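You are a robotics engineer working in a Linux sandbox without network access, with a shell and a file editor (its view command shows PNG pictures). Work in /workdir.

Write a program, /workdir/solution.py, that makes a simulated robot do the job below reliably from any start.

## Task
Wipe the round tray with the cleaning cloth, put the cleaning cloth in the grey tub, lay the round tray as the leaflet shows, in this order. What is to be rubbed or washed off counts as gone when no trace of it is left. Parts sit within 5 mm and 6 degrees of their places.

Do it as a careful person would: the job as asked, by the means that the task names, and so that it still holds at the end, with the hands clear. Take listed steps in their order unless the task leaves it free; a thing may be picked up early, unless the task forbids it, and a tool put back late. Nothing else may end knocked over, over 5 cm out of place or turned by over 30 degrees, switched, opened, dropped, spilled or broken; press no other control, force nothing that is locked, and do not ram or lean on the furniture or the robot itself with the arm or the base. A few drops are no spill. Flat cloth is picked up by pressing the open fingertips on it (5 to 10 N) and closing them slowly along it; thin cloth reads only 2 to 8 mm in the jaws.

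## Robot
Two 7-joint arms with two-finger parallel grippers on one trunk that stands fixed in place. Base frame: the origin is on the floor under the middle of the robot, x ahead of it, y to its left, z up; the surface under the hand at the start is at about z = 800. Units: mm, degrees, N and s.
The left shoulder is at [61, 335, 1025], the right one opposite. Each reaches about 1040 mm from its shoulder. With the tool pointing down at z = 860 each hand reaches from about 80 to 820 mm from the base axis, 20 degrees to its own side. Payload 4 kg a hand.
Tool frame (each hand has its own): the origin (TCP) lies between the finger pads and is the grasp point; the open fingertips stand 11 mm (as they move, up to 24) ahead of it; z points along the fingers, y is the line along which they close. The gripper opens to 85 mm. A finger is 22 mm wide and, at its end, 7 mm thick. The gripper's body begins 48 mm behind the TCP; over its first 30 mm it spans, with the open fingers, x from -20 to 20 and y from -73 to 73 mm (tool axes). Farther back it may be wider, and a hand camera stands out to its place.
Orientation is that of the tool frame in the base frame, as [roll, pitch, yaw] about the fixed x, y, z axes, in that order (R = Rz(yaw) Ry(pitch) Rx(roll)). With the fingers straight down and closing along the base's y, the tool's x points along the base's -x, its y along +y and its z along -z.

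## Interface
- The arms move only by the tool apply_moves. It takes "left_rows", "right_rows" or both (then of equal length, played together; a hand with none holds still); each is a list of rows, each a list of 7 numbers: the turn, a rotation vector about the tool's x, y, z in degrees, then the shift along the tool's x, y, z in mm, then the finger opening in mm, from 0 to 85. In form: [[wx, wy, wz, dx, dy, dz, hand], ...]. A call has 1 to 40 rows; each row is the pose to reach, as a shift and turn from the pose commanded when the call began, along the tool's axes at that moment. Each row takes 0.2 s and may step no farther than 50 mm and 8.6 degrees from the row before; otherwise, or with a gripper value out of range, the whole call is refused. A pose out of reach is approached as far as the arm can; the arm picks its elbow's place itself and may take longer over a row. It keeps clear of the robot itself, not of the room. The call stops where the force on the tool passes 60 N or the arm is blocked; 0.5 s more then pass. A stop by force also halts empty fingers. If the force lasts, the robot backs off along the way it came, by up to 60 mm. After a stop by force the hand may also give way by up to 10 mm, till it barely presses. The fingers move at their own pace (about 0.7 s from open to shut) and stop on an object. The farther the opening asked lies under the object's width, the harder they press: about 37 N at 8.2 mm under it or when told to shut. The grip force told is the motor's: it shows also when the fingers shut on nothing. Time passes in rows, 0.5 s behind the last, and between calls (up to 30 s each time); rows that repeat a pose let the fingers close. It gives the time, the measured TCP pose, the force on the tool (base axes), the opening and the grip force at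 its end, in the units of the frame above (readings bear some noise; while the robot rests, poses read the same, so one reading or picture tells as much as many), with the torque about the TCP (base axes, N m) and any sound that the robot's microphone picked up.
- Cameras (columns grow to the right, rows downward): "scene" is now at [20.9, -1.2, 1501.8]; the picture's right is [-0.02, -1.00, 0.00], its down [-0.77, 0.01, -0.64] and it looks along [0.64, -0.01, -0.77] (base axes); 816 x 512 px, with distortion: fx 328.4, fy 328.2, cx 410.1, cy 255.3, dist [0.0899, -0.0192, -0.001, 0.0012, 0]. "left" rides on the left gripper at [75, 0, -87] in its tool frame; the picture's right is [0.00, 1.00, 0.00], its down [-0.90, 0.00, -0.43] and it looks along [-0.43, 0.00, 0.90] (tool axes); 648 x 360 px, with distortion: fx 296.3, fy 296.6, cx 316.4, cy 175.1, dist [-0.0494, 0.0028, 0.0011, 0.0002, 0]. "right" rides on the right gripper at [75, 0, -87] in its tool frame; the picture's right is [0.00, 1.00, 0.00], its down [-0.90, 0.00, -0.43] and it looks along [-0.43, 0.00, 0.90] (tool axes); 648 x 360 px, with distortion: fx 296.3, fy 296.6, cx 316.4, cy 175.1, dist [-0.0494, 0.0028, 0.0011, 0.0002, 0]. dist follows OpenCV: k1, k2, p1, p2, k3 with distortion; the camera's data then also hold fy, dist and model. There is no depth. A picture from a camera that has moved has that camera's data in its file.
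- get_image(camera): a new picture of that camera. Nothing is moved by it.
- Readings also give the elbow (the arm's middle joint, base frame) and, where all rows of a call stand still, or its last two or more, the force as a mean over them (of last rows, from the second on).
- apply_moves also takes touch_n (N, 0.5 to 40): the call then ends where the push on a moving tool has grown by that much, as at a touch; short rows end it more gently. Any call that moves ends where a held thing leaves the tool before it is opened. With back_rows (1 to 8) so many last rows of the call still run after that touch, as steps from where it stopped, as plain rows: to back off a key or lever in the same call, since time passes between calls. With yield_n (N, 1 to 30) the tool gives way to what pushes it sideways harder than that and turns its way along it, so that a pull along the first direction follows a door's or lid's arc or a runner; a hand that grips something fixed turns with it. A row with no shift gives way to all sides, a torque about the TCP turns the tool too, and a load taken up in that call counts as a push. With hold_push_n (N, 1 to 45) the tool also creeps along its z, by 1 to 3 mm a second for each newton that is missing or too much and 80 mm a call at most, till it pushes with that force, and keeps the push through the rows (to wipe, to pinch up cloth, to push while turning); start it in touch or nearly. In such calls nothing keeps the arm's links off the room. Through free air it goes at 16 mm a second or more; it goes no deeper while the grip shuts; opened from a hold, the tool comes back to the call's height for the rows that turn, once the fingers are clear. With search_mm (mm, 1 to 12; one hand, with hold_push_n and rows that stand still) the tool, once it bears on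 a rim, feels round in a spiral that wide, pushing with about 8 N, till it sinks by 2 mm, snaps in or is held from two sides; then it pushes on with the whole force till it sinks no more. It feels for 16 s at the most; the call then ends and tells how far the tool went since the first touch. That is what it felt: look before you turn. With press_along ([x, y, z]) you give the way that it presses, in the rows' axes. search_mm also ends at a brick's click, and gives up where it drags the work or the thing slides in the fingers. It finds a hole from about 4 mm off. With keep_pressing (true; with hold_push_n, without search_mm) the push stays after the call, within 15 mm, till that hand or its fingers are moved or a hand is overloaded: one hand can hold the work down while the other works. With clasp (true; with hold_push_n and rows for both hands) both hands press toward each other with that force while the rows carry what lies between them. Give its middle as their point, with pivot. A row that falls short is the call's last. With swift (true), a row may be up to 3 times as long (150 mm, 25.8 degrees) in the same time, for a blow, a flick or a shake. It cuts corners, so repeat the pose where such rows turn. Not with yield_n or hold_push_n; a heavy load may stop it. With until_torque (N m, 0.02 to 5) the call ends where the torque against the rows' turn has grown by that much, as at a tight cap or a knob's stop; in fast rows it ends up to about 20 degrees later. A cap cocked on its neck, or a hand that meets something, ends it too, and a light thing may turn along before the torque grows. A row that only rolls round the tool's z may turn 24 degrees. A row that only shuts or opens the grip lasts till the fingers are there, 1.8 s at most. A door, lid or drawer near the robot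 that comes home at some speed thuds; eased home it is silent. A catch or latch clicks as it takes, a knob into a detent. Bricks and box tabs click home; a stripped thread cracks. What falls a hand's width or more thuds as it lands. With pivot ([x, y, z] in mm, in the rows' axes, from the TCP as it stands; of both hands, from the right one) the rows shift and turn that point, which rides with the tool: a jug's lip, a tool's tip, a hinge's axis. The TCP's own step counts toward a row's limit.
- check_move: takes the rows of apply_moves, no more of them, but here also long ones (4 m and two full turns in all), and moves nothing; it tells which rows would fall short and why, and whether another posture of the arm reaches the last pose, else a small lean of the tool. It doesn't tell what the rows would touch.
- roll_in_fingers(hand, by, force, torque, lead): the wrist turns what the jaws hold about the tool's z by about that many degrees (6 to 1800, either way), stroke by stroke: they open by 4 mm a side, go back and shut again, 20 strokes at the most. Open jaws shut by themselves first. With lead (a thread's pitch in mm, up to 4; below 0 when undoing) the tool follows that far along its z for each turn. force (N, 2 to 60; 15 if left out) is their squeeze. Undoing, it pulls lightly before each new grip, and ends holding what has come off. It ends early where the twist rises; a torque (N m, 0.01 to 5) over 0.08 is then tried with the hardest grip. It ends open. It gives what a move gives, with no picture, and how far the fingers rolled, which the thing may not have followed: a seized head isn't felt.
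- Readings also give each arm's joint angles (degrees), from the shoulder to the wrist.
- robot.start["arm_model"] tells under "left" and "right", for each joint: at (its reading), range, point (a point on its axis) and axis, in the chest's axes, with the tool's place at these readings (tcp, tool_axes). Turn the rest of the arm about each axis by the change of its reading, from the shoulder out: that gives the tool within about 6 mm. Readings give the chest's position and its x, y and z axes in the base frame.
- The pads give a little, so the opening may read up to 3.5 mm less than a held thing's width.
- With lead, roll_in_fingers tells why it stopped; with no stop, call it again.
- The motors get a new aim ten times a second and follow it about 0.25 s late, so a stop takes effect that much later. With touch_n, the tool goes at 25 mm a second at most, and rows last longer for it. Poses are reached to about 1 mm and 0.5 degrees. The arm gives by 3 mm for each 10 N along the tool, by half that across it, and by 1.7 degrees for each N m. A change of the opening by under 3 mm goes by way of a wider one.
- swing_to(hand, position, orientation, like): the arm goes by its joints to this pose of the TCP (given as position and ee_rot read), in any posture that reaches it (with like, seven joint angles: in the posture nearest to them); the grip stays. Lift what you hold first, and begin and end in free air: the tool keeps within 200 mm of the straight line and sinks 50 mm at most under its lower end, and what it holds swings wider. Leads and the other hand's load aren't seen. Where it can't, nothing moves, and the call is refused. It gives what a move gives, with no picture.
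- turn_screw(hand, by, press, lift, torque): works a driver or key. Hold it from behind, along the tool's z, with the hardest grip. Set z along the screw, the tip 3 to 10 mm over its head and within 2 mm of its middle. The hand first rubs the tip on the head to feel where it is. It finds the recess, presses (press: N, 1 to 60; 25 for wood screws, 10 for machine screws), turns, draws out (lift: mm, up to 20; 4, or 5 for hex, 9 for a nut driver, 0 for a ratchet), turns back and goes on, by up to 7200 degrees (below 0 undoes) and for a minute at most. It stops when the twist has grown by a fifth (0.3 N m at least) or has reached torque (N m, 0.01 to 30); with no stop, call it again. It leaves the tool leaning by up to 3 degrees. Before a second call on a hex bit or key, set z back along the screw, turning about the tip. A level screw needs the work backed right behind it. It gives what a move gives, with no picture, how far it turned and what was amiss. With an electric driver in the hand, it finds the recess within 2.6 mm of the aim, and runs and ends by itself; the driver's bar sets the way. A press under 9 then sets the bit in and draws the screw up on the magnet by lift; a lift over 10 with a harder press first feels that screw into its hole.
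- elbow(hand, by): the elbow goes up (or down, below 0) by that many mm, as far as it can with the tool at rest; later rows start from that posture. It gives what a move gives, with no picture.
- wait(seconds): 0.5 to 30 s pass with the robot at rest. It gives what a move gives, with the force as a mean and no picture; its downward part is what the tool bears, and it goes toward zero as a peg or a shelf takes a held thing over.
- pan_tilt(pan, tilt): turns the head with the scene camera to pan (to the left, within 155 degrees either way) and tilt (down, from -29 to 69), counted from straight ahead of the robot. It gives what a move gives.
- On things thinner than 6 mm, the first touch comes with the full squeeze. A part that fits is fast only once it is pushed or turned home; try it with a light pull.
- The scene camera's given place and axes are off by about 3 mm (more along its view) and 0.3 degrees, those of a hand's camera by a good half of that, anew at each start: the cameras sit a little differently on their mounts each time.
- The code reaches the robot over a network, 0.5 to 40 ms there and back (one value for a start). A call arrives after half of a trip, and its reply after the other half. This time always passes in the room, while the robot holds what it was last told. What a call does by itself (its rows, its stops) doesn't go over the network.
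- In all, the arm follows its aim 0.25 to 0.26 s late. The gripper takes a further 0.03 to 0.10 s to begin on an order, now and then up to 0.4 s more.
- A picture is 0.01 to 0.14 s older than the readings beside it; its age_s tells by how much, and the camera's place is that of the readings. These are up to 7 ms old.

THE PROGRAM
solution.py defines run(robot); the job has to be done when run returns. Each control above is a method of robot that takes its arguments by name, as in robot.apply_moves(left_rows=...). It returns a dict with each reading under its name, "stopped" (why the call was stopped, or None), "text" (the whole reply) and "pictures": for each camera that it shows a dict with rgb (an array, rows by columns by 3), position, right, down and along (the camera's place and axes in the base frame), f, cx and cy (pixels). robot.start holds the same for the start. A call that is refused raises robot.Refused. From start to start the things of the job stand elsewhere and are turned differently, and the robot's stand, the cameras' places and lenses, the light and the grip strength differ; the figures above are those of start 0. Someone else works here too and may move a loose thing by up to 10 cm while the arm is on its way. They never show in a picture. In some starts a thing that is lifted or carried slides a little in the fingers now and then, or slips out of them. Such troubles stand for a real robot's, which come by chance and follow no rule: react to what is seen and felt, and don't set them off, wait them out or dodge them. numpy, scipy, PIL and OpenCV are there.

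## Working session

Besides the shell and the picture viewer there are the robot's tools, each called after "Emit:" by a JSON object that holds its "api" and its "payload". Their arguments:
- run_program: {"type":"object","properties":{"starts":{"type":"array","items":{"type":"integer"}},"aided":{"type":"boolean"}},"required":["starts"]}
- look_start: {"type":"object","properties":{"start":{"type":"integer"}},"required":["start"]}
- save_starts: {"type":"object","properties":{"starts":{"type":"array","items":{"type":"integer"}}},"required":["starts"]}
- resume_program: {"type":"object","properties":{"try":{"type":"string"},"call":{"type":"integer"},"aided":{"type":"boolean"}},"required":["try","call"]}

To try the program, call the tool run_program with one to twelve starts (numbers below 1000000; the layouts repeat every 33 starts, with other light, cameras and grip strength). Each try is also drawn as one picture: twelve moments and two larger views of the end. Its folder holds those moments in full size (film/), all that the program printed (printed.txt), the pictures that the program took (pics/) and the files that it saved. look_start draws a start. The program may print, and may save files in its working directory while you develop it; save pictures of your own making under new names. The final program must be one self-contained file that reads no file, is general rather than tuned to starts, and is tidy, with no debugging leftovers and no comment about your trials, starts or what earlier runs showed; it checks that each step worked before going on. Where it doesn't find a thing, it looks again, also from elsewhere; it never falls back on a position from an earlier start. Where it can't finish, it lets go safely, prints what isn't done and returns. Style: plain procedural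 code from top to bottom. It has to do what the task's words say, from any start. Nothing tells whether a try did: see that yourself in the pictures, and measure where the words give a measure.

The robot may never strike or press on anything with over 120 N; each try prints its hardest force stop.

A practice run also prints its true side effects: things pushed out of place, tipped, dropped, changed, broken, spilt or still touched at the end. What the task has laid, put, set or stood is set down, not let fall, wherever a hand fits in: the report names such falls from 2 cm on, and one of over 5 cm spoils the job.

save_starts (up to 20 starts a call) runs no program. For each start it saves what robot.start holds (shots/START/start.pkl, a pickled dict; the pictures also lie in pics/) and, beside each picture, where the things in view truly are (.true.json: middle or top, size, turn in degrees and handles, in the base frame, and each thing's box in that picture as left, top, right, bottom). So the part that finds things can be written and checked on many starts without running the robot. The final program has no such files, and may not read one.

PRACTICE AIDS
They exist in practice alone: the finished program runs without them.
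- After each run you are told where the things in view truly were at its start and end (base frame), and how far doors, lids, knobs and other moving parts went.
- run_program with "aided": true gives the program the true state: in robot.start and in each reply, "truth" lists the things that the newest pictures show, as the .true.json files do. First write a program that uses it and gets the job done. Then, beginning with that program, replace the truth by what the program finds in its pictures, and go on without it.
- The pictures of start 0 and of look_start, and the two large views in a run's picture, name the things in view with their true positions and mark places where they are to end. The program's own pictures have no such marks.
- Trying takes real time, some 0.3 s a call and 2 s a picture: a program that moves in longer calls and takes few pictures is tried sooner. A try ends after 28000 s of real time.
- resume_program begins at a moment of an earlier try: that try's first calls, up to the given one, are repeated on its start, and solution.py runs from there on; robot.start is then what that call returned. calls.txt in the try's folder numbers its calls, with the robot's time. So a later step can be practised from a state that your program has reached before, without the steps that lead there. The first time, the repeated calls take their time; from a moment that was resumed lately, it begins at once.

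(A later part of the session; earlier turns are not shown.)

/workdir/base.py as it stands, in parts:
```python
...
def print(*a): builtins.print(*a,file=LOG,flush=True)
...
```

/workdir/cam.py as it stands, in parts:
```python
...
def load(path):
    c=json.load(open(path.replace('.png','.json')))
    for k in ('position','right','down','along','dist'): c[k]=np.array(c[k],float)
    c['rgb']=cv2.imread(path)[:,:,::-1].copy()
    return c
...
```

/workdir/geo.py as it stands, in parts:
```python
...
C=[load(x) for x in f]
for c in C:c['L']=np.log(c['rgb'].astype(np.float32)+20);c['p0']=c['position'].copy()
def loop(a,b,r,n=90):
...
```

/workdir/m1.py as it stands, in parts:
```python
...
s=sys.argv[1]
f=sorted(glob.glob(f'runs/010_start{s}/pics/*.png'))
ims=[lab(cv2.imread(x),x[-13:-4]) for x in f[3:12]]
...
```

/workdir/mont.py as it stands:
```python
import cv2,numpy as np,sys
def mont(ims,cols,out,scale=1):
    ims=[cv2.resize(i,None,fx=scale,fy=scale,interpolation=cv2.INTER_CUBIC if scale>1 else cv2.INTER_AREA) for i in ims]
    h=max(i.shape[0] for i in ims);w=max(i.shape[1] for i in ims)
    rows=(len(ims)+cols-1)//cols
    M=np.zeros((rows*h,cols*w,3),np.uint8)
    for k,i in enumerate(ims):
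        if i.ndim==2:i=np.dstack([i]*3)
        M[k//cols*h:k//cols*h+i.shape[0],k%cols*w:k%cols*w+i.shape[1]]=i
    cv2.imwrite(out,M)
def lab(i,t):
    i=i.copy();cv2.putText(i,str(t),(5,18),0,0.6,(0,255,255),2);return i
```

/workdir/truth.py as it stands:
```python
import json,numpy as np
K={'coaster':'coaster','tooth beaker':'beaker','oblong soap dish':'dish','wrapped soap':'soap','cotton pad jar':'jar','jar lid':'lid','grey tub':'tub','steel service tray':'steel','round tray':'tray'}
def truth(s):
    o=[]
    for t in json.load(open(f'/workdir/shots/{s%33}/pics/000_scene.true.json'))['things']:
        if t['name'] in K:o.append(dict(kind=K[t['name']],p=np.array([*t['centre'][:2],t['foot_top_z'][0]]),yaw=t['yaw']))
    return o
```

View /workdir/v/l1.png

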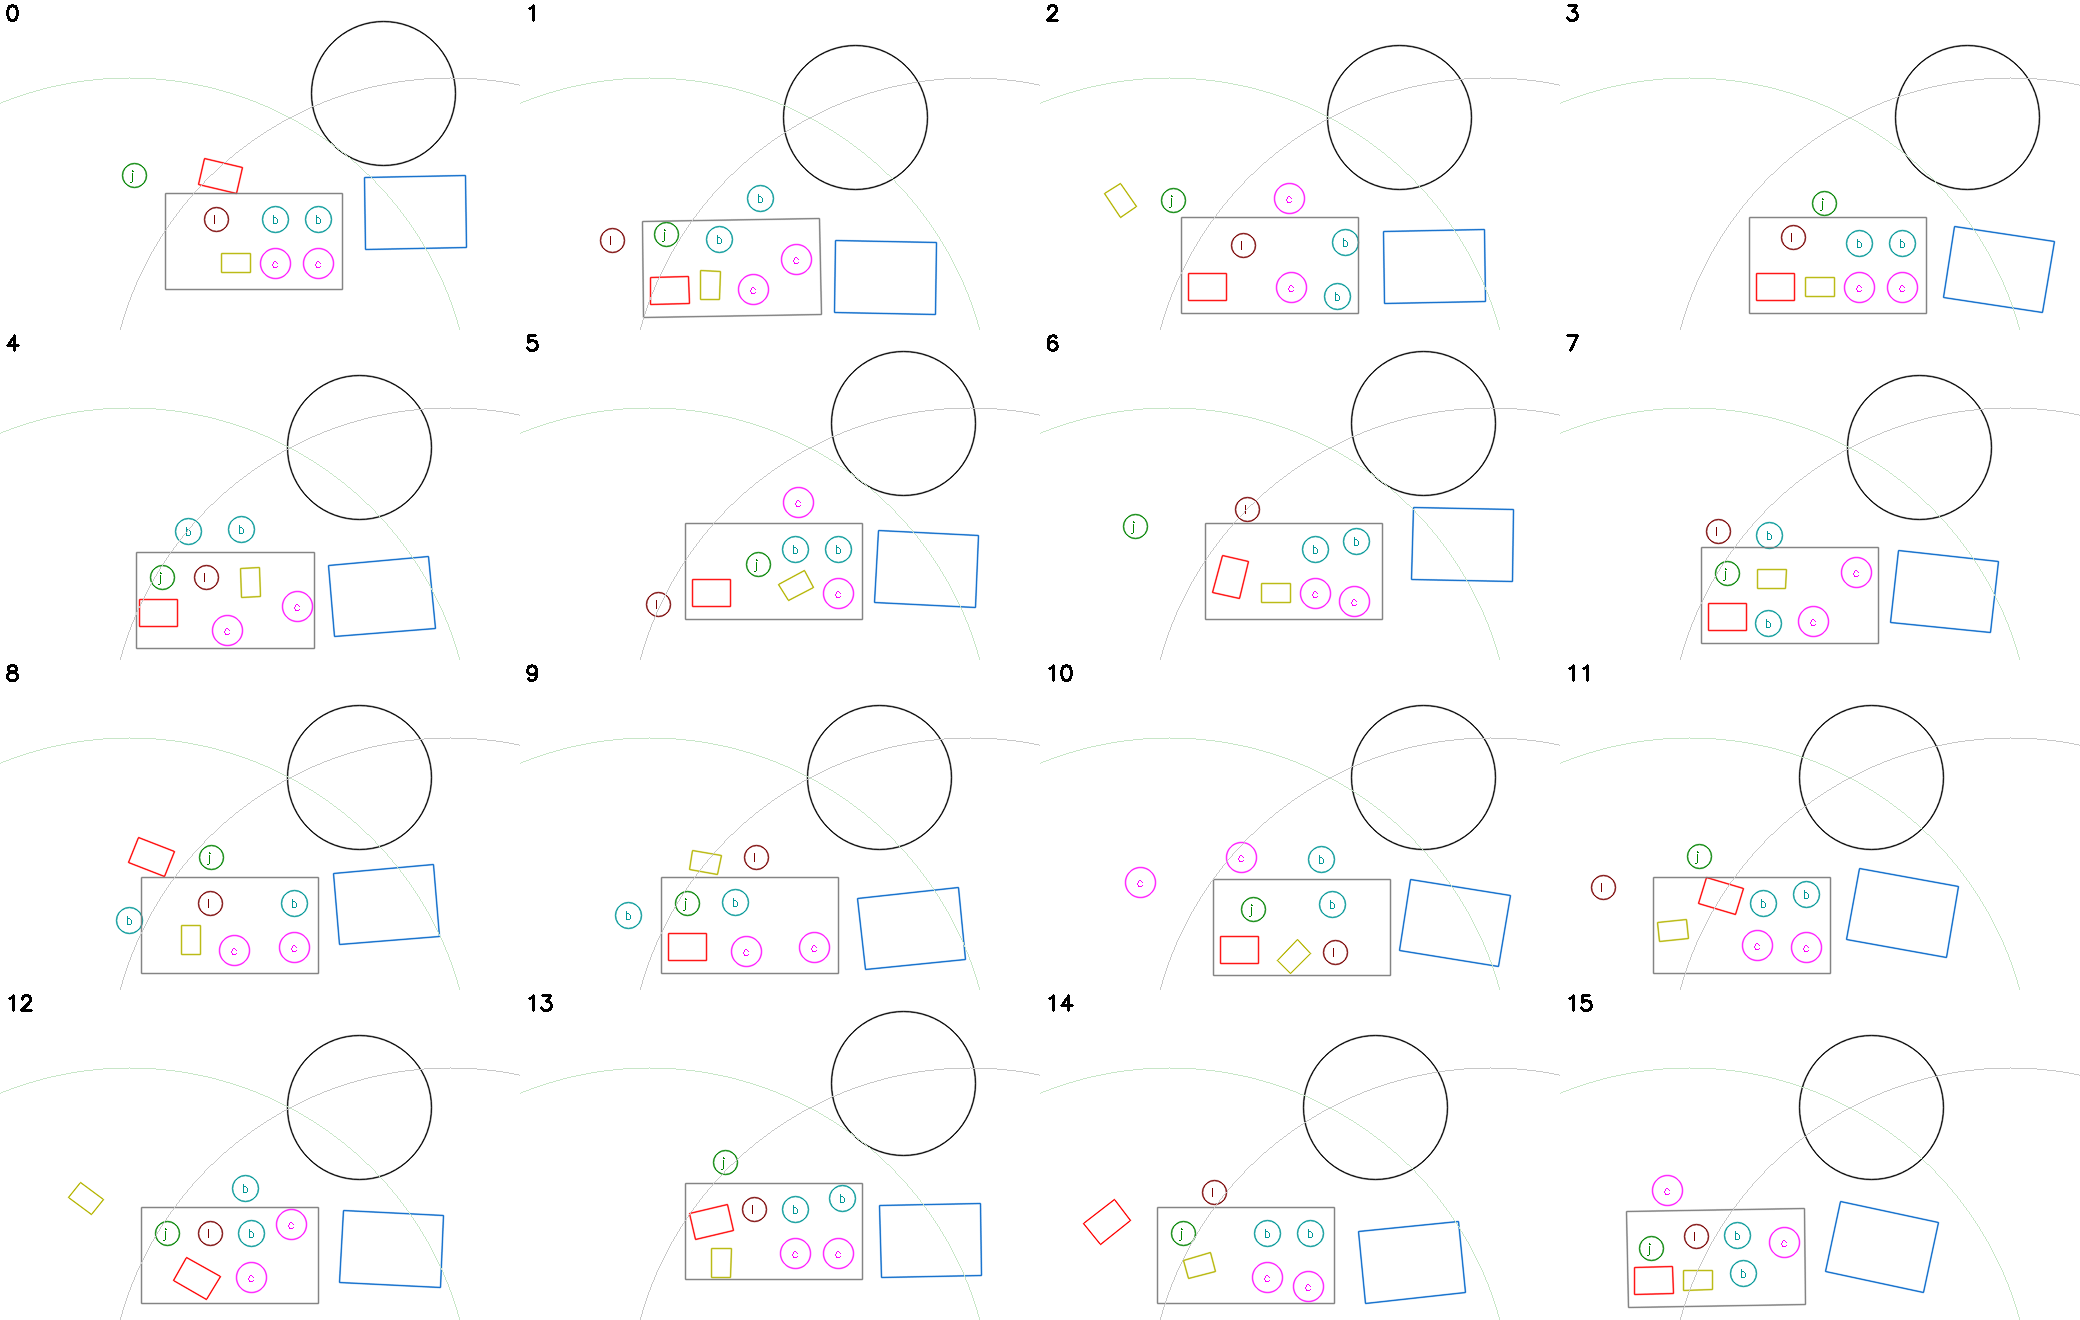

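View /workdir/v/l2.png

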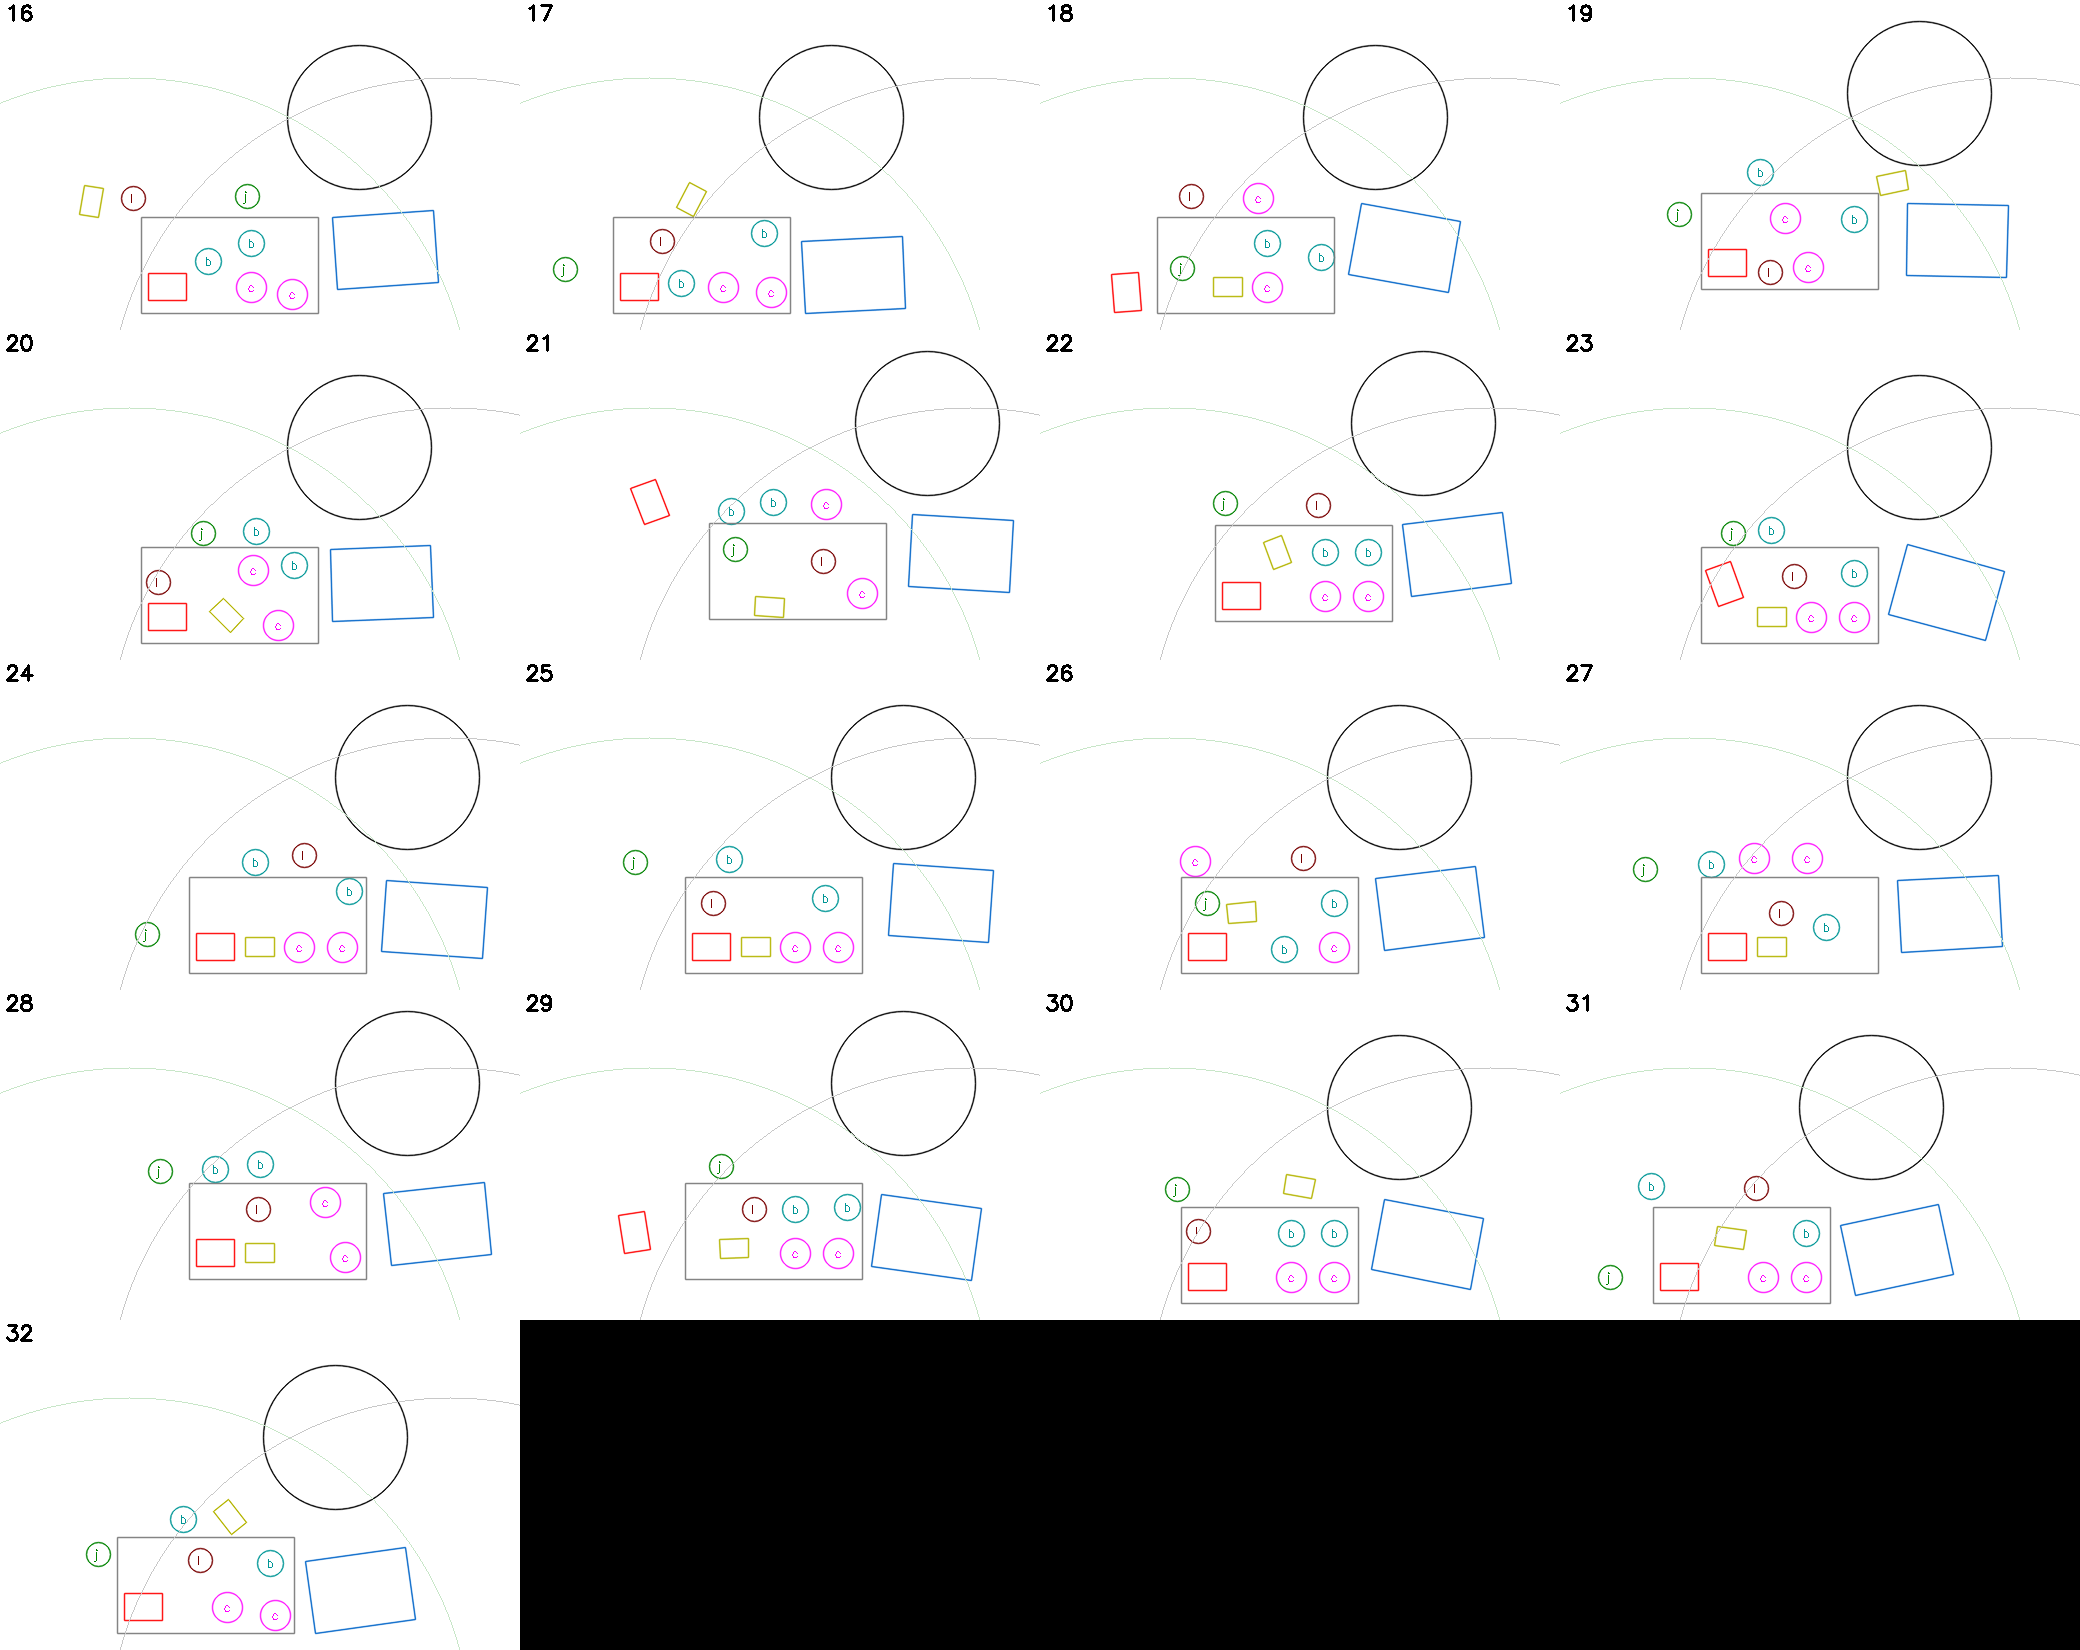

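```bash
mkdir -p /workdir/src && cd /workdir && cat > src/a_head.py <<'E'
"""Wipe the round tray, put the cloth in the grey tub and lay the tray as the leaflet shows."""
import cv2
import numpy as np
from scipy.ndimage import map_coordinates
from scipy.spatial.transform import Rotation

UP = np.array([0.0, 0.0, 1.0])
COUNTER = 800.0
CAMERA = np.array([75.0, 0.0, -87.0])
SHOULDER = {"left": np.array([61.0, 335.0, 1025.0]), "right": np.array([61.0, -335.0, 1025.0])}

# Weights on log(R, G, B): an edge counts where this mix falls from the inside to the outside.
LIGHT, DARK = (0.33, 0.33, 0.33), (-0.33, -0.33, -0.33)
TEAL, NOT_TEAL = (-2.0, 1.3, 0.7), (2.0, -1.3, -0.7)
YELLOW, RED, BLUE = (0.3, 0.7, -1.0), (1.2, -1.4, -0.3), (-1.0, -0.2, 1.2)

# Half length, half width, corner radius and height of each kind of thing.
SHAPE = {
    "tray": (151, 151, 151, 30), "steel": (185, 100, 12, 14), "tub": (105, 75, 14, 55),
    "coaster": (31.3, 31.3, 31.3, 11.3), "beaker": (28.8, 28.8, 28.8, 88), "jar": (27, 27, 27, 60),
    "lid": (27, 27, 27, 31), "dish": (40, 28, 7, 12.7), "soap": (30, 20, 3, 22),
}
# The edges that a thing shows: inset from its outline, height over its foot, colour.
EDGES = {
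    "tray": [(0, 29, DARK)],
    "steel": [(0, 13, BLUE)],
    "tub": [(0, 55, BLUE), (3.5, 55, LIGHT, -1)],
    "coaster": [(0, 11, LIGHT), (3.3, 11, DARK)],
    "beaker": [(0, 88, TEAL), (3, 88, NOT_TEAL)],
    "jar": [(0, 60, LIGHT), (3.5, 60, DARK)],
    "lid": [(0, 10.5, RED), (19.5, 30, YELLOW)],
    "dish": [(0, 12.7, LIGHT), (4, 12.7, DARK)],
    "soap": [(0, 20, YELLOW)],
}
EDGES["tub"][1] = (3.5, 55, DARK)
E
cat > src/b_see.py <<'E'


# ---------------------------------------------------------------- geometry

def about_z(yaw):
    return Rotation.from_euler("z", yaw, degrees=True).as_matrix()


def wrap(angle, period=360.0):
    return (angle + period / 2) % period - period / 2


def is_round(kind):
    return SHAPE[kind][0] == SHAPE[kind][2]


def thing(kind, foot, yaw=0.0):
    return {"kind": kind, "foot": np.array(foot, float), "yaw": float(yaw)}


def outline(kind, inset=0.0, count=64):
    """Points along a thing's outline in its own frame, and their outward normals."""
    a, b, r = SHAPE[kind][:3]
    if is_round(kind):
        t = np.linspace(0, 2 * np.pi, count, endpoint=False)
        normals = np.c_[np.cos(t), np.sin(t), 0 * t]
        return normals * (r - inset), normals
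    points, normals = [], []
    for along, out, half, far in ((0, 1, a, b), (1, 0, b, a)):
        for s in np.linspace(r - half, half - r, round(count / 2 * half / (a + b))):
            for side in (-1, 1):
                normals.append(side * np.eye(3)[out])
                points.append(s * np.eye(3)[along] + (far - inset) * normals[-1])
    return np.array(points), np.array(normals)


def beside(item, points):
    """Level distance of points from a thing's outline, below zero inside it."""
    a, b, r = SHAPE[item["kind"]][:3]
    q = np.abs((points - item["foot"]) @ about_z(item["yaw"]))[..., :2] - [a - r, b - r]
    return np.linalg.norm(np.maximum(q, 0), axis=-1) + np.minimum(q.max(axis=-1), 0) - r


def fingertip(opening):
    """How far the fingertips stand ahead of the TCP."""
    return np.interp(opening, [10, 25, 40, 55, 70, 85], [24.2, 23.8, 22.5, 20.1, 16.3, 11.0])


def finger_sections(opening):
    """Cuts through one finger from its tip back: half width, inner and outer side, z."""
    tip, inner = fingertip(opening), opening / 2
    return np.array([(11, inner, inner + 7, tip), (11, inner, inner + 13, tip - 7),
                     (14, inner, inner + 16, tip - 39), (16, inner - 8, inner + 34, tip - 45),
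                     (20, 0, 68, -85)])


# ---------------------------------------------------------------- seeing

def project(view, points):
    """Pixel columns and rows of points in the base frame."""
    q = (points - view["position"]) @ view["axes"].T
    x, y = q[..., 0] / np.maximum(q[..., 2], 1), q[..., 1] / np.maximum(q[..., 2], 1)
    k1, k2, p1, p2, k3 = view["dist"]
    r2 = np.minimum(x * x + y * y, 3)
    gain = 1 + r2 * (k1 + r2 * (k2 + r2 * k3))
    return (view["f"] * (x * gain + 2 * p1 * x * y + p2 * (r2 + 2 * x * x)) + view["cx"],
            view["fy"] * (y * gain + p1 * (r2 + 2 * y * y) + 2 * p2 * x * y) + view["cy"])


def make_view(picture, tool=None, shift=(0, 0, 0)):
    """A picture ready for matching; "free" marks the pixels that the fingers do not hide."""
    u, _, v = np.linalg.svd(np.array([picture["right"], picture["down"], picture["along"]], float))
    view = {key: picture[key] for key in ("f", "cx", "cy")}
    view.update(axes=u @ v, position=np.array(picture["position"], float) + shift,
                fy=picture.get("fy", picture["f"]), dist=picture.get("dist", [0] * 5))
    view["log"] = cv2.GaussianBlur(np.log(np.asarray(picture["rgb"], np.float32) + 20), (0, 0), 0.6)
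    free = np.zeros(view["log"].shape[:2], np.uint8)
    free[3:-3, 3:-3] = 1
    if tool is not None:
        cuts = finger_sections(tool["width"])
        for side in (-1, 1):
            for pair in (cuts[:3], cuts[2:4], [cuts[3], (20, 0, 68, -50)]):
                corners = np.array([(sx * x, side * y, z) for x, y0, y1, z in pair
                                    for y in (y0, y1) for sx in (-1, 1)])
                pixels = np.transpose(project(view, tool["at"] + corners @ tool["axes"].T))
                cv2.fillConvexPoly(free, cv2.convexHull(pixels.astype(np.int32)), 0)
        free = cv2.erode(free, np.ones((9, 9), np.uint8))
    view["free"] = free.astype(np.float32)
    return view


def plan_grid(middle, half, step):
    xs, ys = (np.arange(-round(h / step), round(h / step) + 1) * step for h in half)
    return np.stack(np.meshgrid(middle[0] + xs, middle[1] + ys, [0.0], indexing="ij"), -1)[:, :, 0]


def from_above(view, image, grid, z):
    """The picture as it would lie on the level plane at height z."""
    u, v = project(view, grid + z * UP)
    return cv2.remap(image, u.astype(np.float32), v.astype(np.float32), cv2.INTER_LINEAR)


def search(kind, views, middle, half, z, count=1):
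    """The places within middle +- half where the views best show a thing of this kind."""
    size = np.hypot(*SHAPE[kind][:2]) if not is_round(kind) else SHAPE[kind][0]
    step = 1.5 if size < 60 else 3.0
    pad = int(size / step) + 2
    grid = plan_grid(middle, np.add(half, pad * step), step)
    fields = []
    for view in views:
        pixel = np.linalg.norm(view["position"] - [*middle[:2], z]) / view["f"]
        for inset, height, colour in EDGES[kind]:
            image = cv2.GaussianBlur(view["log"] @ np.float32(colour), (0, 0), max(0.3, 0.4 * step / pixel))
            flat, free = (from_above(view, i, grid, z + height) for i in (image, view["free"]))
            slope = np.dstack(np.gradient(flat)) * (max(pixel, step) / step)
            slope *= (free / np.sqrt((slope ** 2).sum(axis=2) + 0.03 ** 2))[..., None]
            fields.append((slope, free, inset))
    yaws = [0.0] if is_round(kind) else np.arange(-180, 0, min(6.0, np.degrees(1.6 * step / size)))
    slack = cv2.getStructuringElement(cv2.MORPH_ELLIPSE, (2 * round(4.5 / step) + 1,) * 2)
    maps = []
    for yaw in yaws:
        match, seen = np.zeros((2, len(views), *grid.shape[:2]), np.float32)
        for index, (slope, free, inset) in enumerate(fields):
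            points, normals = (p @ about_z(yaw).T for p in outline(kind, inset, 160))
            cells = tuple(np.round(points[:, :2] / step + pad).astype(int).T)
            kernel = np.zeros((2 * pad + 1, 2 * pad + 1, 3), np.float32)
            np.add.at(kernel, cells, (UP - normals) / len(points) / len(EDGES[kind]))
            which = index // len(EDGES[kind])
            match[which] += sum(cv2.filter2D(slope[..., k], -1, kernel[..., k]) for k in (0, 1))
            seen[which] += cv2.filter2D(free, -1, kernel[..., 2])
        total = match.sum(axis=0) * 0.1 + sum(cv2.dilate(m, slack) for m in match) * 0.9
        maps.append((total / np.maximum(seen.sum(axis=0), 0.4 + 0.3 * len(views)))[pad:-pad, pad:-pad])
    best, turn, grid = np.max(maps, axis=0), np.argmax(maps, axis=0), grid[pad:-pad, pad:-pad]
    found = []
    for _ in range(count):
        cell = np.unravel_index(best.argmax(), best.shape)
        found.append(dict(thing(kind, grid[cell] + z * UP, yaws[turn[cell]]), score=float(best[cell])))
        best[np.linalg.norm(grid - grid[cell], axis=2) < 25] = -1
    return found
E
cat > off.py <<'E'
import glob,json,cv2,numpy as np,time,sys,os
from truth import truth
exec(open('src/a_head.py').read()+open('src/b_see.py').read())
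np.set_printoptions(precision=1,suppress=True,linewidth=170)
def ld(f,width=85):
    c=json.load(open(f.replace('.png','.json')));c['rgb']=cv2.imread(f)[:,:,::-1].copy()
    tool=None
    if 'scene' not in f:
        a=np.radians(25.45);M=np.array([[0,1,0],[-np.cos(a),0,-np.sin(a)],[-np.sin(a),0,np.cos(a)]])
        R=np.array([c['right'],c['down'],c['along']]).T@M
        tool=dict(at=np.array(c['position'])-R@CAMERA,axes=R,width=width)
    v=make_view(c,tool);v['rgb']=c['rgb'];v['tool']=tool;return v
def pics(run,cam):return sorted(glob.glob(f'{run}/pics/*{cam}.png'))
E
cat > t1.py <<'E'
from off import *
for s in [0,2,4,5,9,11,15,19,21,26,27,31]:
    run=f'runs/010_start{s}';T=truth(s);t0=time.time()
    sc=ld(pics(run,'scene')[1]);V=[sc,ld(pics(run,'left')[1]),ld(pics(run,'right')[2])]
    c=search('tray',[sc],(650,0),(350,600),800,2);line=f'{s:2d} '
    def rep(k,F):
        tt=[t for t in T if t['kind']==k];o=f'{k} '
        for f in F:
            d=min(np.linalg.norm((f['foot']-t['p'])[:2]) for t in tt)
            o+=('%.2f'%f['score'])[1:]+('(%d)'%d if d<10 else '* ')
        return o+' '
    line+=rep('tray',c);c=c[0]['foot']
    for k in SHAPE:
        if k=='tray':continue
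        line+=rep(k,search(k,V,(c[0]-270,c[1]+250),(180,480),802,3 if k in('coaster','beaker') else 2))
    print(line,'%.0fs'%(time.time()-t0),flush=True)
E
python t1.py
```

```text
 0 tray .87(7).54*  steel .89(2).55*  tub .54(4).41*  coaster .58(5).50(5).30*  beaker .63(2).62(2).23*  jar .85(2).32*  lid .89(2).36*  dish .85(2).44*  soap .87(3).53*   116s
 2 tray .92(7).65*  steel .88(2).59*  tub .68(6).49*  coaster .57(2).56(3).37*  beaker .72(2).63(3).20*  jar .85(4).49*  lid .89(3).38*  dish .86(2).42*  soap .64(3).50*   115s
 4 tray .88(3).64*  steel .95(1).61*  tub .66(5).43*  coaster .70(1).46(1).35*  beaker .50(2).50(4).20*  jar .89(2).38*  lid .90(0).39*  dish .83(1).40*  soap .86(3).54*   123s
 5 tray .89* .64*  steel .92(2).55*  tub .65(1).39*  coaster .59(3).45(2).26*  beaker .64(2).62(2).21*  jar .54(4).48*  lid .87(2).36*  dish .74(3).40*  soap .89(2).45*   125s
Still running in the background as job /tmp/bash_jobs.1000/54adccf810e1 (pid 2110).
```

```bash
cd /workdir && kill -- -$(cat /tmp/bash_jobs.1000/54adccf810e1/pid); python - <<'E'
s=open('src/b_see.py').read()
i=s.index('def search(')
s=s[:i]+'''def search(kind, views, middle, half, z, count=1):
    """The places within middle +- half where the views best show a thing of this kind."""
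    size = SHAPE[kind][0] if is_round(kind) else np.hypot(*SHAPE[kind][:2])
    step = 1.5 if size < 60 else 3.0
    pad = int(size / step) + 2
    grid = plan_grid(middle, np.add(half, pad * step), step)
    padded = [fft.next_fast_len(n) for n in grid.shape[:2]]
    inner = np.s_[:grid.shape[0] - 2 * pad, :grid.shape[1] - 2 * pad]

    def stencil(inset, yaw, weighted=True):
        points, normals = (p @ about_z(yaw).T for p in outline(kind, inset, 160))
        marks = np.zeros(padded, np.complex64)
        values = -normals[:, 0] - 1j * normals[:, 1] if weighted else 1
        np.add.at(marks, tuple(np.round(points[:, :2] / step + pad).astype(int).T), values)
        return fft.fft2(marks).conj() / len(points) / len(EDGES[kind])

    slopes, seen = [], 0
    for view in views:
        pixel = np.linalg.norm(view["position"] - [*middle[:2], z]) / view["f"]
        slopes.append([])
        for inset, height, colour in EDGES[kind]:
            image = cv2.GaussianBlur(view["log"] @ np.float32(colour), (0, 0), max(0.3, 0.4 * step / pixel))
            flat, free = (from_above(view, i, grid, z + height) for i in (image, view["free"]))
            dx, dy = np.gradient(flat * np.float32(max(1, pixel / step)))
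            slopes[-1].append(fft.fft2(free * (dx + 1j * dy) / np.sqrt(dx * dx + dy * dy + 0.03 ** 2), padded))
            seen = seen + fft.ifft2(fft.fft2(free, padded) * stencil(inset, 0, False)).real[inner]
    yaws = [0.0] if is_round(kind) else np.arange(-180, 0, np.degrees(2.5 * step / size))
    slack = cv2.getStructuringElement(cv2.MORPH_ELLIPSE, (2 * round(4.5 / step) + 1,) * 2)
    maps = []
    for yaw in yaws:
        stencils = [stencil(edge[0], yaw) for edge in EDGES[kind]]
        matches = [fft.ifft2(sum(f * s for f, s in zip(fields, stencils))).real[inner] for fields in slopes]
        maps.append(sum(0.2 * m + 0.8 * cv2.dilate(m.copy(), slack) for m in matches))
    best = np.max(maps, axis=0) / np.maximum(seen, 0.4 + 0.3 * len(views))
    turn, grid, found = np.argmax(maps, axis=0), grid[pad:-pad, pad:-pad], []
    for _ in range(count):
        cell = np.unravel_index(best.argmax(), best.shape)
        found.append(dict(thing(kind, grid[cell] + z * UP, yaws[turn[cell]]), score=float(best[cell])))
        best[np.linalg.norm(grid - grid[cell], axis=2) < 25] = -1
    return found
'''
open('src/b_see.py','w').write(s)
s=open('src/a_head.py').read()
s=s.replace("from scipy.ndimage import map_coordinates\n","from scipy import fft\n").replace('(3.5, 55, LIGHT, -1)','(3.5, 55, DARK)').replace('EDGES["tub"][1] = (3.5, 55, DARK)\n','')
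open('src/a_head.py','w').write(s)
E
sed -i 's/if d<10/if d<14/' t1.py; timeout 550 python t1.py
```

```text
 0 tray .87(7).52*  steel .93(2).57*  tub .50(4).38*  coaster .53(5).46(5).30*  beaker .62(2).60(2).22*  jar .81(2).31*  lid .88(2).36*  dish .79(2).38*  soap .86(3).52*   8s
 2 tray .92(7).64*  steel .93(2).61*  tub .65(6).45*  coaster .53(3).51(2).34*  beaker .71(2).62(3).19*  jar .78(4).49*  lid .88(1).37*  dish .76(2).38*  soap .60(5).49*   8s
 4 tray .88(3).63*  steel .01(1).63*  tub .66(5).43*  coaster .68(1).45(1).33*  beaker .49(2).44(4).18*  jar .87(2).38*  lid .89(0).37*  dish .78(1).36*  soap .82(3).54*   6s
 5 tray .89(11).64*  steel .95(2).59*  tub .64(1).37*  coaster .51(3).40(9).26*  beaker .61(1).58(1).20*  jar .50(7).47*  lid .85(3).36*  dish .64(3).34*  soap .88(2).44*   6s
 9 tray .89(7).62*  steel .96(2).61*  tub .65(9).39*  coaster .61(1).50(5).29*  beaker .55(0).49(1).24*  jar .75(2).36*  lid .79(3).37*  dish .73(4).42*  soap .62(6).53*   8s
11 tray .85(6).61*  steel .86(4).58*  tub .65(9).41*  coaster .74(1).70(1).31*  beaker .65(1).61(0).17*  jar .78(2).40*  lid .84(1).37*  dish .89(0).43*  soap .82(3).55*   6s
15 tray .87(9).60*  steel .93(3).57*  tub .75(10).44*  coaster .67(4).62(2).35*  beaker .67(2).59(2).17*  jar .81(2).35*  lid .92(2).36*  dish .72(3).42*  soap .91(2).48*   6s
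19 tray .84(5).63*  steel .99(2).64*  tub .63(5).41*  coaster .63(3).54(3).28*  beaker .72(3).56(2).20*  jar .89(1).34*  lid .80(3).37*  dish .82(3).39*  soap .69(8).46*   6s
21 tray .85(2).67*  steel .85(1).54*  tub .55(5).46*  coaster .49(1).47(1).25*  beaker .53(3).44(1).19*  jar .79(0).49*  lid .93(2).39*  dish .71(1).36*  soap .81(6).51*   7s
26 tray .89(2).58*  steel .94(2).59*  tub .65(7).42*  coaster .64(2).58(1).30*  beaker .72(0).71(1).19*  jar .84(0).32*  lid .90(4).35*  dish .84(1).37*  soap .82(3).53*   7s
27 tray .90(4).65*  steel .96(2).58*  tub .66(7).42*  coaster .48(1).48(0).29*  beaker .68(0).57(1).19*  jar .72(1).46*  lid .91(1).38*  dish .76(1).38*  soap .87(2).55*   7s
31 tray .87(6).61*  steel .93(2).61*  tub .61(4).38*  coaster .64(2).63(2).33*  beaker .69(2).51(2).17*  jar .81(2).40*  lid .82(2).40*  dish .69(2).43*  soap .85(2).55*   7s
```

```bash
cd /workdir && python - <<'E'
s=open('src/a_head.py').read()
s=s.replace('YELLOW, RED, BLUE = (0.3, 0.7, -1.0), (1.2, -1.4, -0.3), (-1.0, -0.2, 1.2)','LEMON, GOLD = (-1.4, 2.3, -0.8), (0.3, 0.7, -1.0)\nRED, BLUE = (1.2, -1.4, -0.3), (-1.0, -0.2, 1.2)').replace('(19.5, 30, YELLOW)','(19.5, 30, GOLD)').replace('(0, 20, YELLOW)','(0, 20, LEMON)')
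s=s.replace("from scipy import fft\n","from scipy import fft\nfrom scipy.ndimage import map_coordinates\n")
open('src/a_head.py','w').write(s)
E
cat >> src/b_see.py <<'E'


def edge_scores(item, views, changes, gap):
    """How well the edges fit for each change (x, y, z, lean about x, lean about y, yaw) of a thing."""
    kind = item["kind"]
    turns = Rotation.from_euler("zyx", changes[:, :2:-1] + [item["yaw"], 0, 0], degrees=True).as_matrix()
    middle = EDGES[kind][0][1] * UP
    total, seen = 0, 0
    for view in views:
        pixel = np.linalg.norm(view["position"] - item["foot"] - middle) / view["f"]
        for inset, height, colour in EDGES[kind]:
            points, normals = outline(kind, inset, 72)
            pair = points + height * UP - middle + np.multiply.outer([-gap * pixel, gap * pixel], normals)
            u, v = project(view, pair[:, None] @ turns.transpose(0, 2, 1) + changes[:, None, :3] + item["foot"] + middle)
            inside, outside = map_coordinates(mix(view, colour), [v, u], order=1)
            free = map_coordinates(view["free"], [v[1], u[1]], order=1)
            total = total + (np.tanh((inside - outside) / 0.25) * free).sum(axis=1) / len(points)
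            seen = seen + free.mean(axis=1)
    return total / np.maximum(seen, 0.3 * len(EDGES[kind]))


def refine(item, views, spread):
    """Fit a thing's edges closely; spread gives the doubt in x, y, z, lean about x and y, and yaw."""
    spread = np.array(spread, float) * [1, 1, 1, 1, 1, not is_round(item["kind"])] + 1e-4
    random = np.random.default_rng(0)
    mean, cover = np.zeros(6), np.eye(6)
    for gap in np.geomspace(2.0, 0.9, 14):
        draws = random.multivariate_normal(mean, cover, 240)
        merit = edge_scores(item, views, draws * spread, gap) - 0.002 * (draws ** 2).sum(axis=1)
        best = draws[np.argsort(-merit)[:30]]
        cover = 0.3 * cover + 0.7 * (best - mean).T @ (best - mean) / len(best)
        mean = best.mean(axis=0)
    change = mean * spread
    lean = Rotation.from_euler("yx", change[4:2:-1], degrees=True)
    middle = EDGES[item["kind"]][0][1] * UP
    fitted = thing(item["kind"], item["foot"] + change[:3] + middle - lean.apply(middle), item["yaw"] + change[5])
    return dict(fitted, lean=lean, score=float(edge_scores(item, views, change[None], 1.2)[0]))
E
python - <<'E'
s=open('/workdir/src/b_see.py').read()
s=s.replace('''def plan_grid(''','''def mix(view, colour):
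    if colour not in view:
        view[colour] = view["log"] @ np.float32(colour)
    return view[colour]


def plan_grid(''').replace('cv2.GaussianBlur(view["log"] @ np.float32(colour), (0, 0), max','cv2.GaussianBlur(mix(view, colour), (0, 0), max')
open('/workdir/src/b_see.py','w').write(s)
E
cat > t2.py <<'E'
from off import *
for s in [0,2,4,5,9,11,15,19,21,26,27,31]:
    run=f'runs/010_start{s}';T=truth(s);t0=time.time()
    P=[t for t in T if t['kind'] not in('tray','steel','tub')];P.sort(key=lambda t:-t['p'][1]);P=[t for t in P if np.linalg.norm(t['p'][:2]-[61,-335])<=790]
    F=pics(run,'right');line=f'{s:2d} '
    for f in [F[1]]+F[3:]:
        v=ld(f)
        if f==F[1]:t=[t for t in T if t['kind']=='tray'][0]
        else:t=min(P,key=lambda t:np.linalg.norm((v['position']-t['p'])[:2]-20*v['tool']['axes'][:2,0]))
        k=t['kind'];c=search(k,[v],t['p'],(100,100),t['p'][2],2);c=min(c,key=lambda c:np.linalg.norm(c['foot']-t['p']))
        r=refine(c,[v],(1.5,1.5,2,0,0,3));e=r['foot']-t['p'];e=e@np.array([v['tool']['axes'][:,0]*[1,1,0]/.94,v['tool']['axes'][:,1],UP]).T
        line+=f"{k[:2]} {c['score']:.2f}/{r['score']:.2f} {e[0]:.1f},{e[1]:.1f},{e[2]:.1f}"+('' if is_round(k) else ' y%.1f'%wrap(r['yaw']-t['yaw'],180))+' | '
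    print(line.replace('0.','.'),'%.0fs'%(time.time()-t0),flush=True)
E
timeout 550 python t2.py
```

```text
 0 tr .79/.84 2.3,.4,-4.5 | li .99/.90 3.2,.7,-1.7 | di .93/.90 2.1,.4,-1.0 y.3 | so .93/.50 2.9,1.0,-2.0 y.1 | co .75/.66 2.3,.7,-4.1 | be .92/.74 2.2,.8,-2.3 | co .75/.65 2.2,.4,-4.0 | be .95/.77 2.3,.9,-1.5 |  3s
 2 tr .98/.97 -1.9,-1.9,-3.7 | di .95/.85 -1.2,-2.8,-1.0 y.2 | li .98/.93 -1.0,-2.9,2.0 | co .94/.90 -1.6,-3.2,-1.1 | co .92/.79 -1.8,-2.8,-2.5 | be .96/.87 -1.2,-3.0,-.3 | be .92/.85 -1.3,-2.8,-.8 |  2s
 4 tr .95/.97 -.0,.3,-5.3 | di .86/.75 -.8,-.1,-1.8 y-.2 | ja .71/.69 -1.4,-.0,-4.1 | be .92/.82 -.9,-.2,-1.3 | li .99/.91 -.6,-.1,-2.0 | co .87/.83 -.6,.3,-2.8 | be .90/.82 -1.4,.3,-.9 | so .87/.47 -.4,1.0,-5.2 y.5 | co .47/.49 -1.2,.7,-5.9 |  2s
 5 tr .97/.97 -.0,-1.8,-1.9 | li .98/.86 1.3,-2.0,2.3 | di .96/.87 -.2,-2.3,.8 y.0 | ja .34/.41 -1.1,-3.1,7.1 | be .98/.82 -.2,-1.9,.9 | so .95/.53 -.4,-1.9,-1.9 y.2 | co .96/.90 .2,-2.5,.3 | co .81/.67 -.7,-2.1,-2.4 | be .98/.82 -.5,-1.9,1.2 |  2s
 9 tr .98/.96 .5,.0,-4.9 | di .94/.82 .5,.0,-2.2 y.1 | ja .61/.55 -.3,.0,-3.6 | so .90/.48 .6,-.2,.8 y-.5 | be .90/.81 .4,.4,-2.6 | co .95/.85 .4,.2,-3.0 | li .95/.80 .8,-.1,.4 | co .67/.61 .0,.4,-5.0 |  2s
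11 tr .97/.97 2.7,1.6,-4.1 | so .93/.52 1.2,1.5,-2.7 y.1 | di .54/.60 .7,1.0,-.3 y.1 | co .81/.75 .5,1.3,-4.5 | be .97/.83 .7,.9,-1.2 | co .89/.81 .7,1.0,-3.6 | be .97/.83 .9,1.2,-.9 |  2s
15 tr .99/.97 -1.4,1.2,1.0 | li .99/.91 -.1,.4,5.2 | so .94/.55 -.6,1.5,2.8 y-.3 | be .70/.80 -.7,.2,4.7 | be .81/.83 -.7,.5,4.6 | co .66/.60 -1.7,-.1,1.9 |  1s
19 tr .93/.96 3.6,-1.6,-3.4 | di .91/.85 2.7,-1.5,-.5 y-.0 | be .98/.83 2.7,-1.4,.9 | li .90/.79 2.8,-1.7,2.8 | co .33/.34 1.5,-2.6,6.2 | co .90/.79 2.6,-1.4,-1.4 | be .95/.81 2.5,-1.2,-.1 | so .94/.50 2.6,-1.3,4.3 y-.3 |  2s
21 tr .96/.96 .4,.8,-5.5 | be .94/.78 -.3,.3,-1.0 | ja .37/.42 -2.0,-.2,4.2 | so .90/.50 -.8,.3,.4 y1.2 | be .91/.79 -.8,.1,-1.9 | li .99/.90 -.6,.3,-2.2 | co .84/.87 -.6,1.0,-3.0 | co .67/.61 -1.3,.7,-5.3 |  2s
26 tr .92/.97 -.9,.4,-6.1 | co .78/.92 -.8,-.6,-3.4 | di .91/.83 -.5,-.2,-2.8 y-.2 | ja .69/.67 -1.1,-.3,-4.7 | so .91/.47 -.5,.5,-4.6 y-.5 | be .97/.85 -.2,-.1,-1.8 | li .98/.81 -.5,-.3,.1 | co .59/.62 -1.3,.3,-6.1 | be .92/.81 -.6,-.0,-2.9 |  3s
27 tr .98/.98 .3,.0,-3.4 | be .97/.85 .5,-.5,.3 | di .89/.85 -.2,-.7,-1.1 y-.1 | co .87/.90 -.2,-1.1,-1.3 | so .94/.55 -.2,-1.0,-1.2 y.0 | li .99/.93 .1,-1.2,2.4 | co .94/.92 .5,-1.2,-1.5 | be .93/.84 -.1,-1.0,-.8 |  2s
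31 tr .98/.97 -.2,3.6,-3.6 | di .93/.84 -1.5,3.1,-1.0 y-.1 | so .92/.50 -.9,3.2,-2.4 y.1 | li .97/.84 -.3,2.4,1.7 | co .81/.76 -1.7,3.6,-2.7 | co .89/.81 -1.2,3.1,-2.4 | be .97/.85 -1.1,3.2,-.6 |  2s
```

```bash
cd /workdir && cat > t3.py <<'E'
from off import *
from mont import *
ims=[]
for s,k,n in [(5,'jar',0),(21,'jar',0),(19,'coaster',0),(19,'coaster',1),(4,'coaster',0),(4,'coaster',1),(11,'dish',0),(9,'jar',0),(26,'jar',0),(26,'coaster',0),(26,'coaster',1),(15,'beaker',0)]:
    run=f'runs/010_start{s}';t=[t for t in truth(s) if t['kind']==k][n]
    V=[ld(f) for f in pics(run,'right')[3:]]
    v=min(V,key=lambda v:np.linalg.norm((v['position']-t['p'])[:2]-20*v['tool']['axes'][:2,0]))
    u,w=project(v,t['p']+[0,0,SHAPE[k][3]]);u,w=int(u),int(w)
    ims.append(lab(cv2.resize(v['rgb'][w-80:w+80,u-80:u+80,::-1],None,fx=2,fy=2,interpolation=cv2.INTER_CUBIC),f'{s}{k}'))
im=v['rgb'][:,:,::-1].copy();im[v['free']<.5,2]+=80
ims+=[im[40:,:320],im[40:,320:640]]
mont(ims,5,'v/m.png')
E
python t3.py
```

```text
(no output)
```

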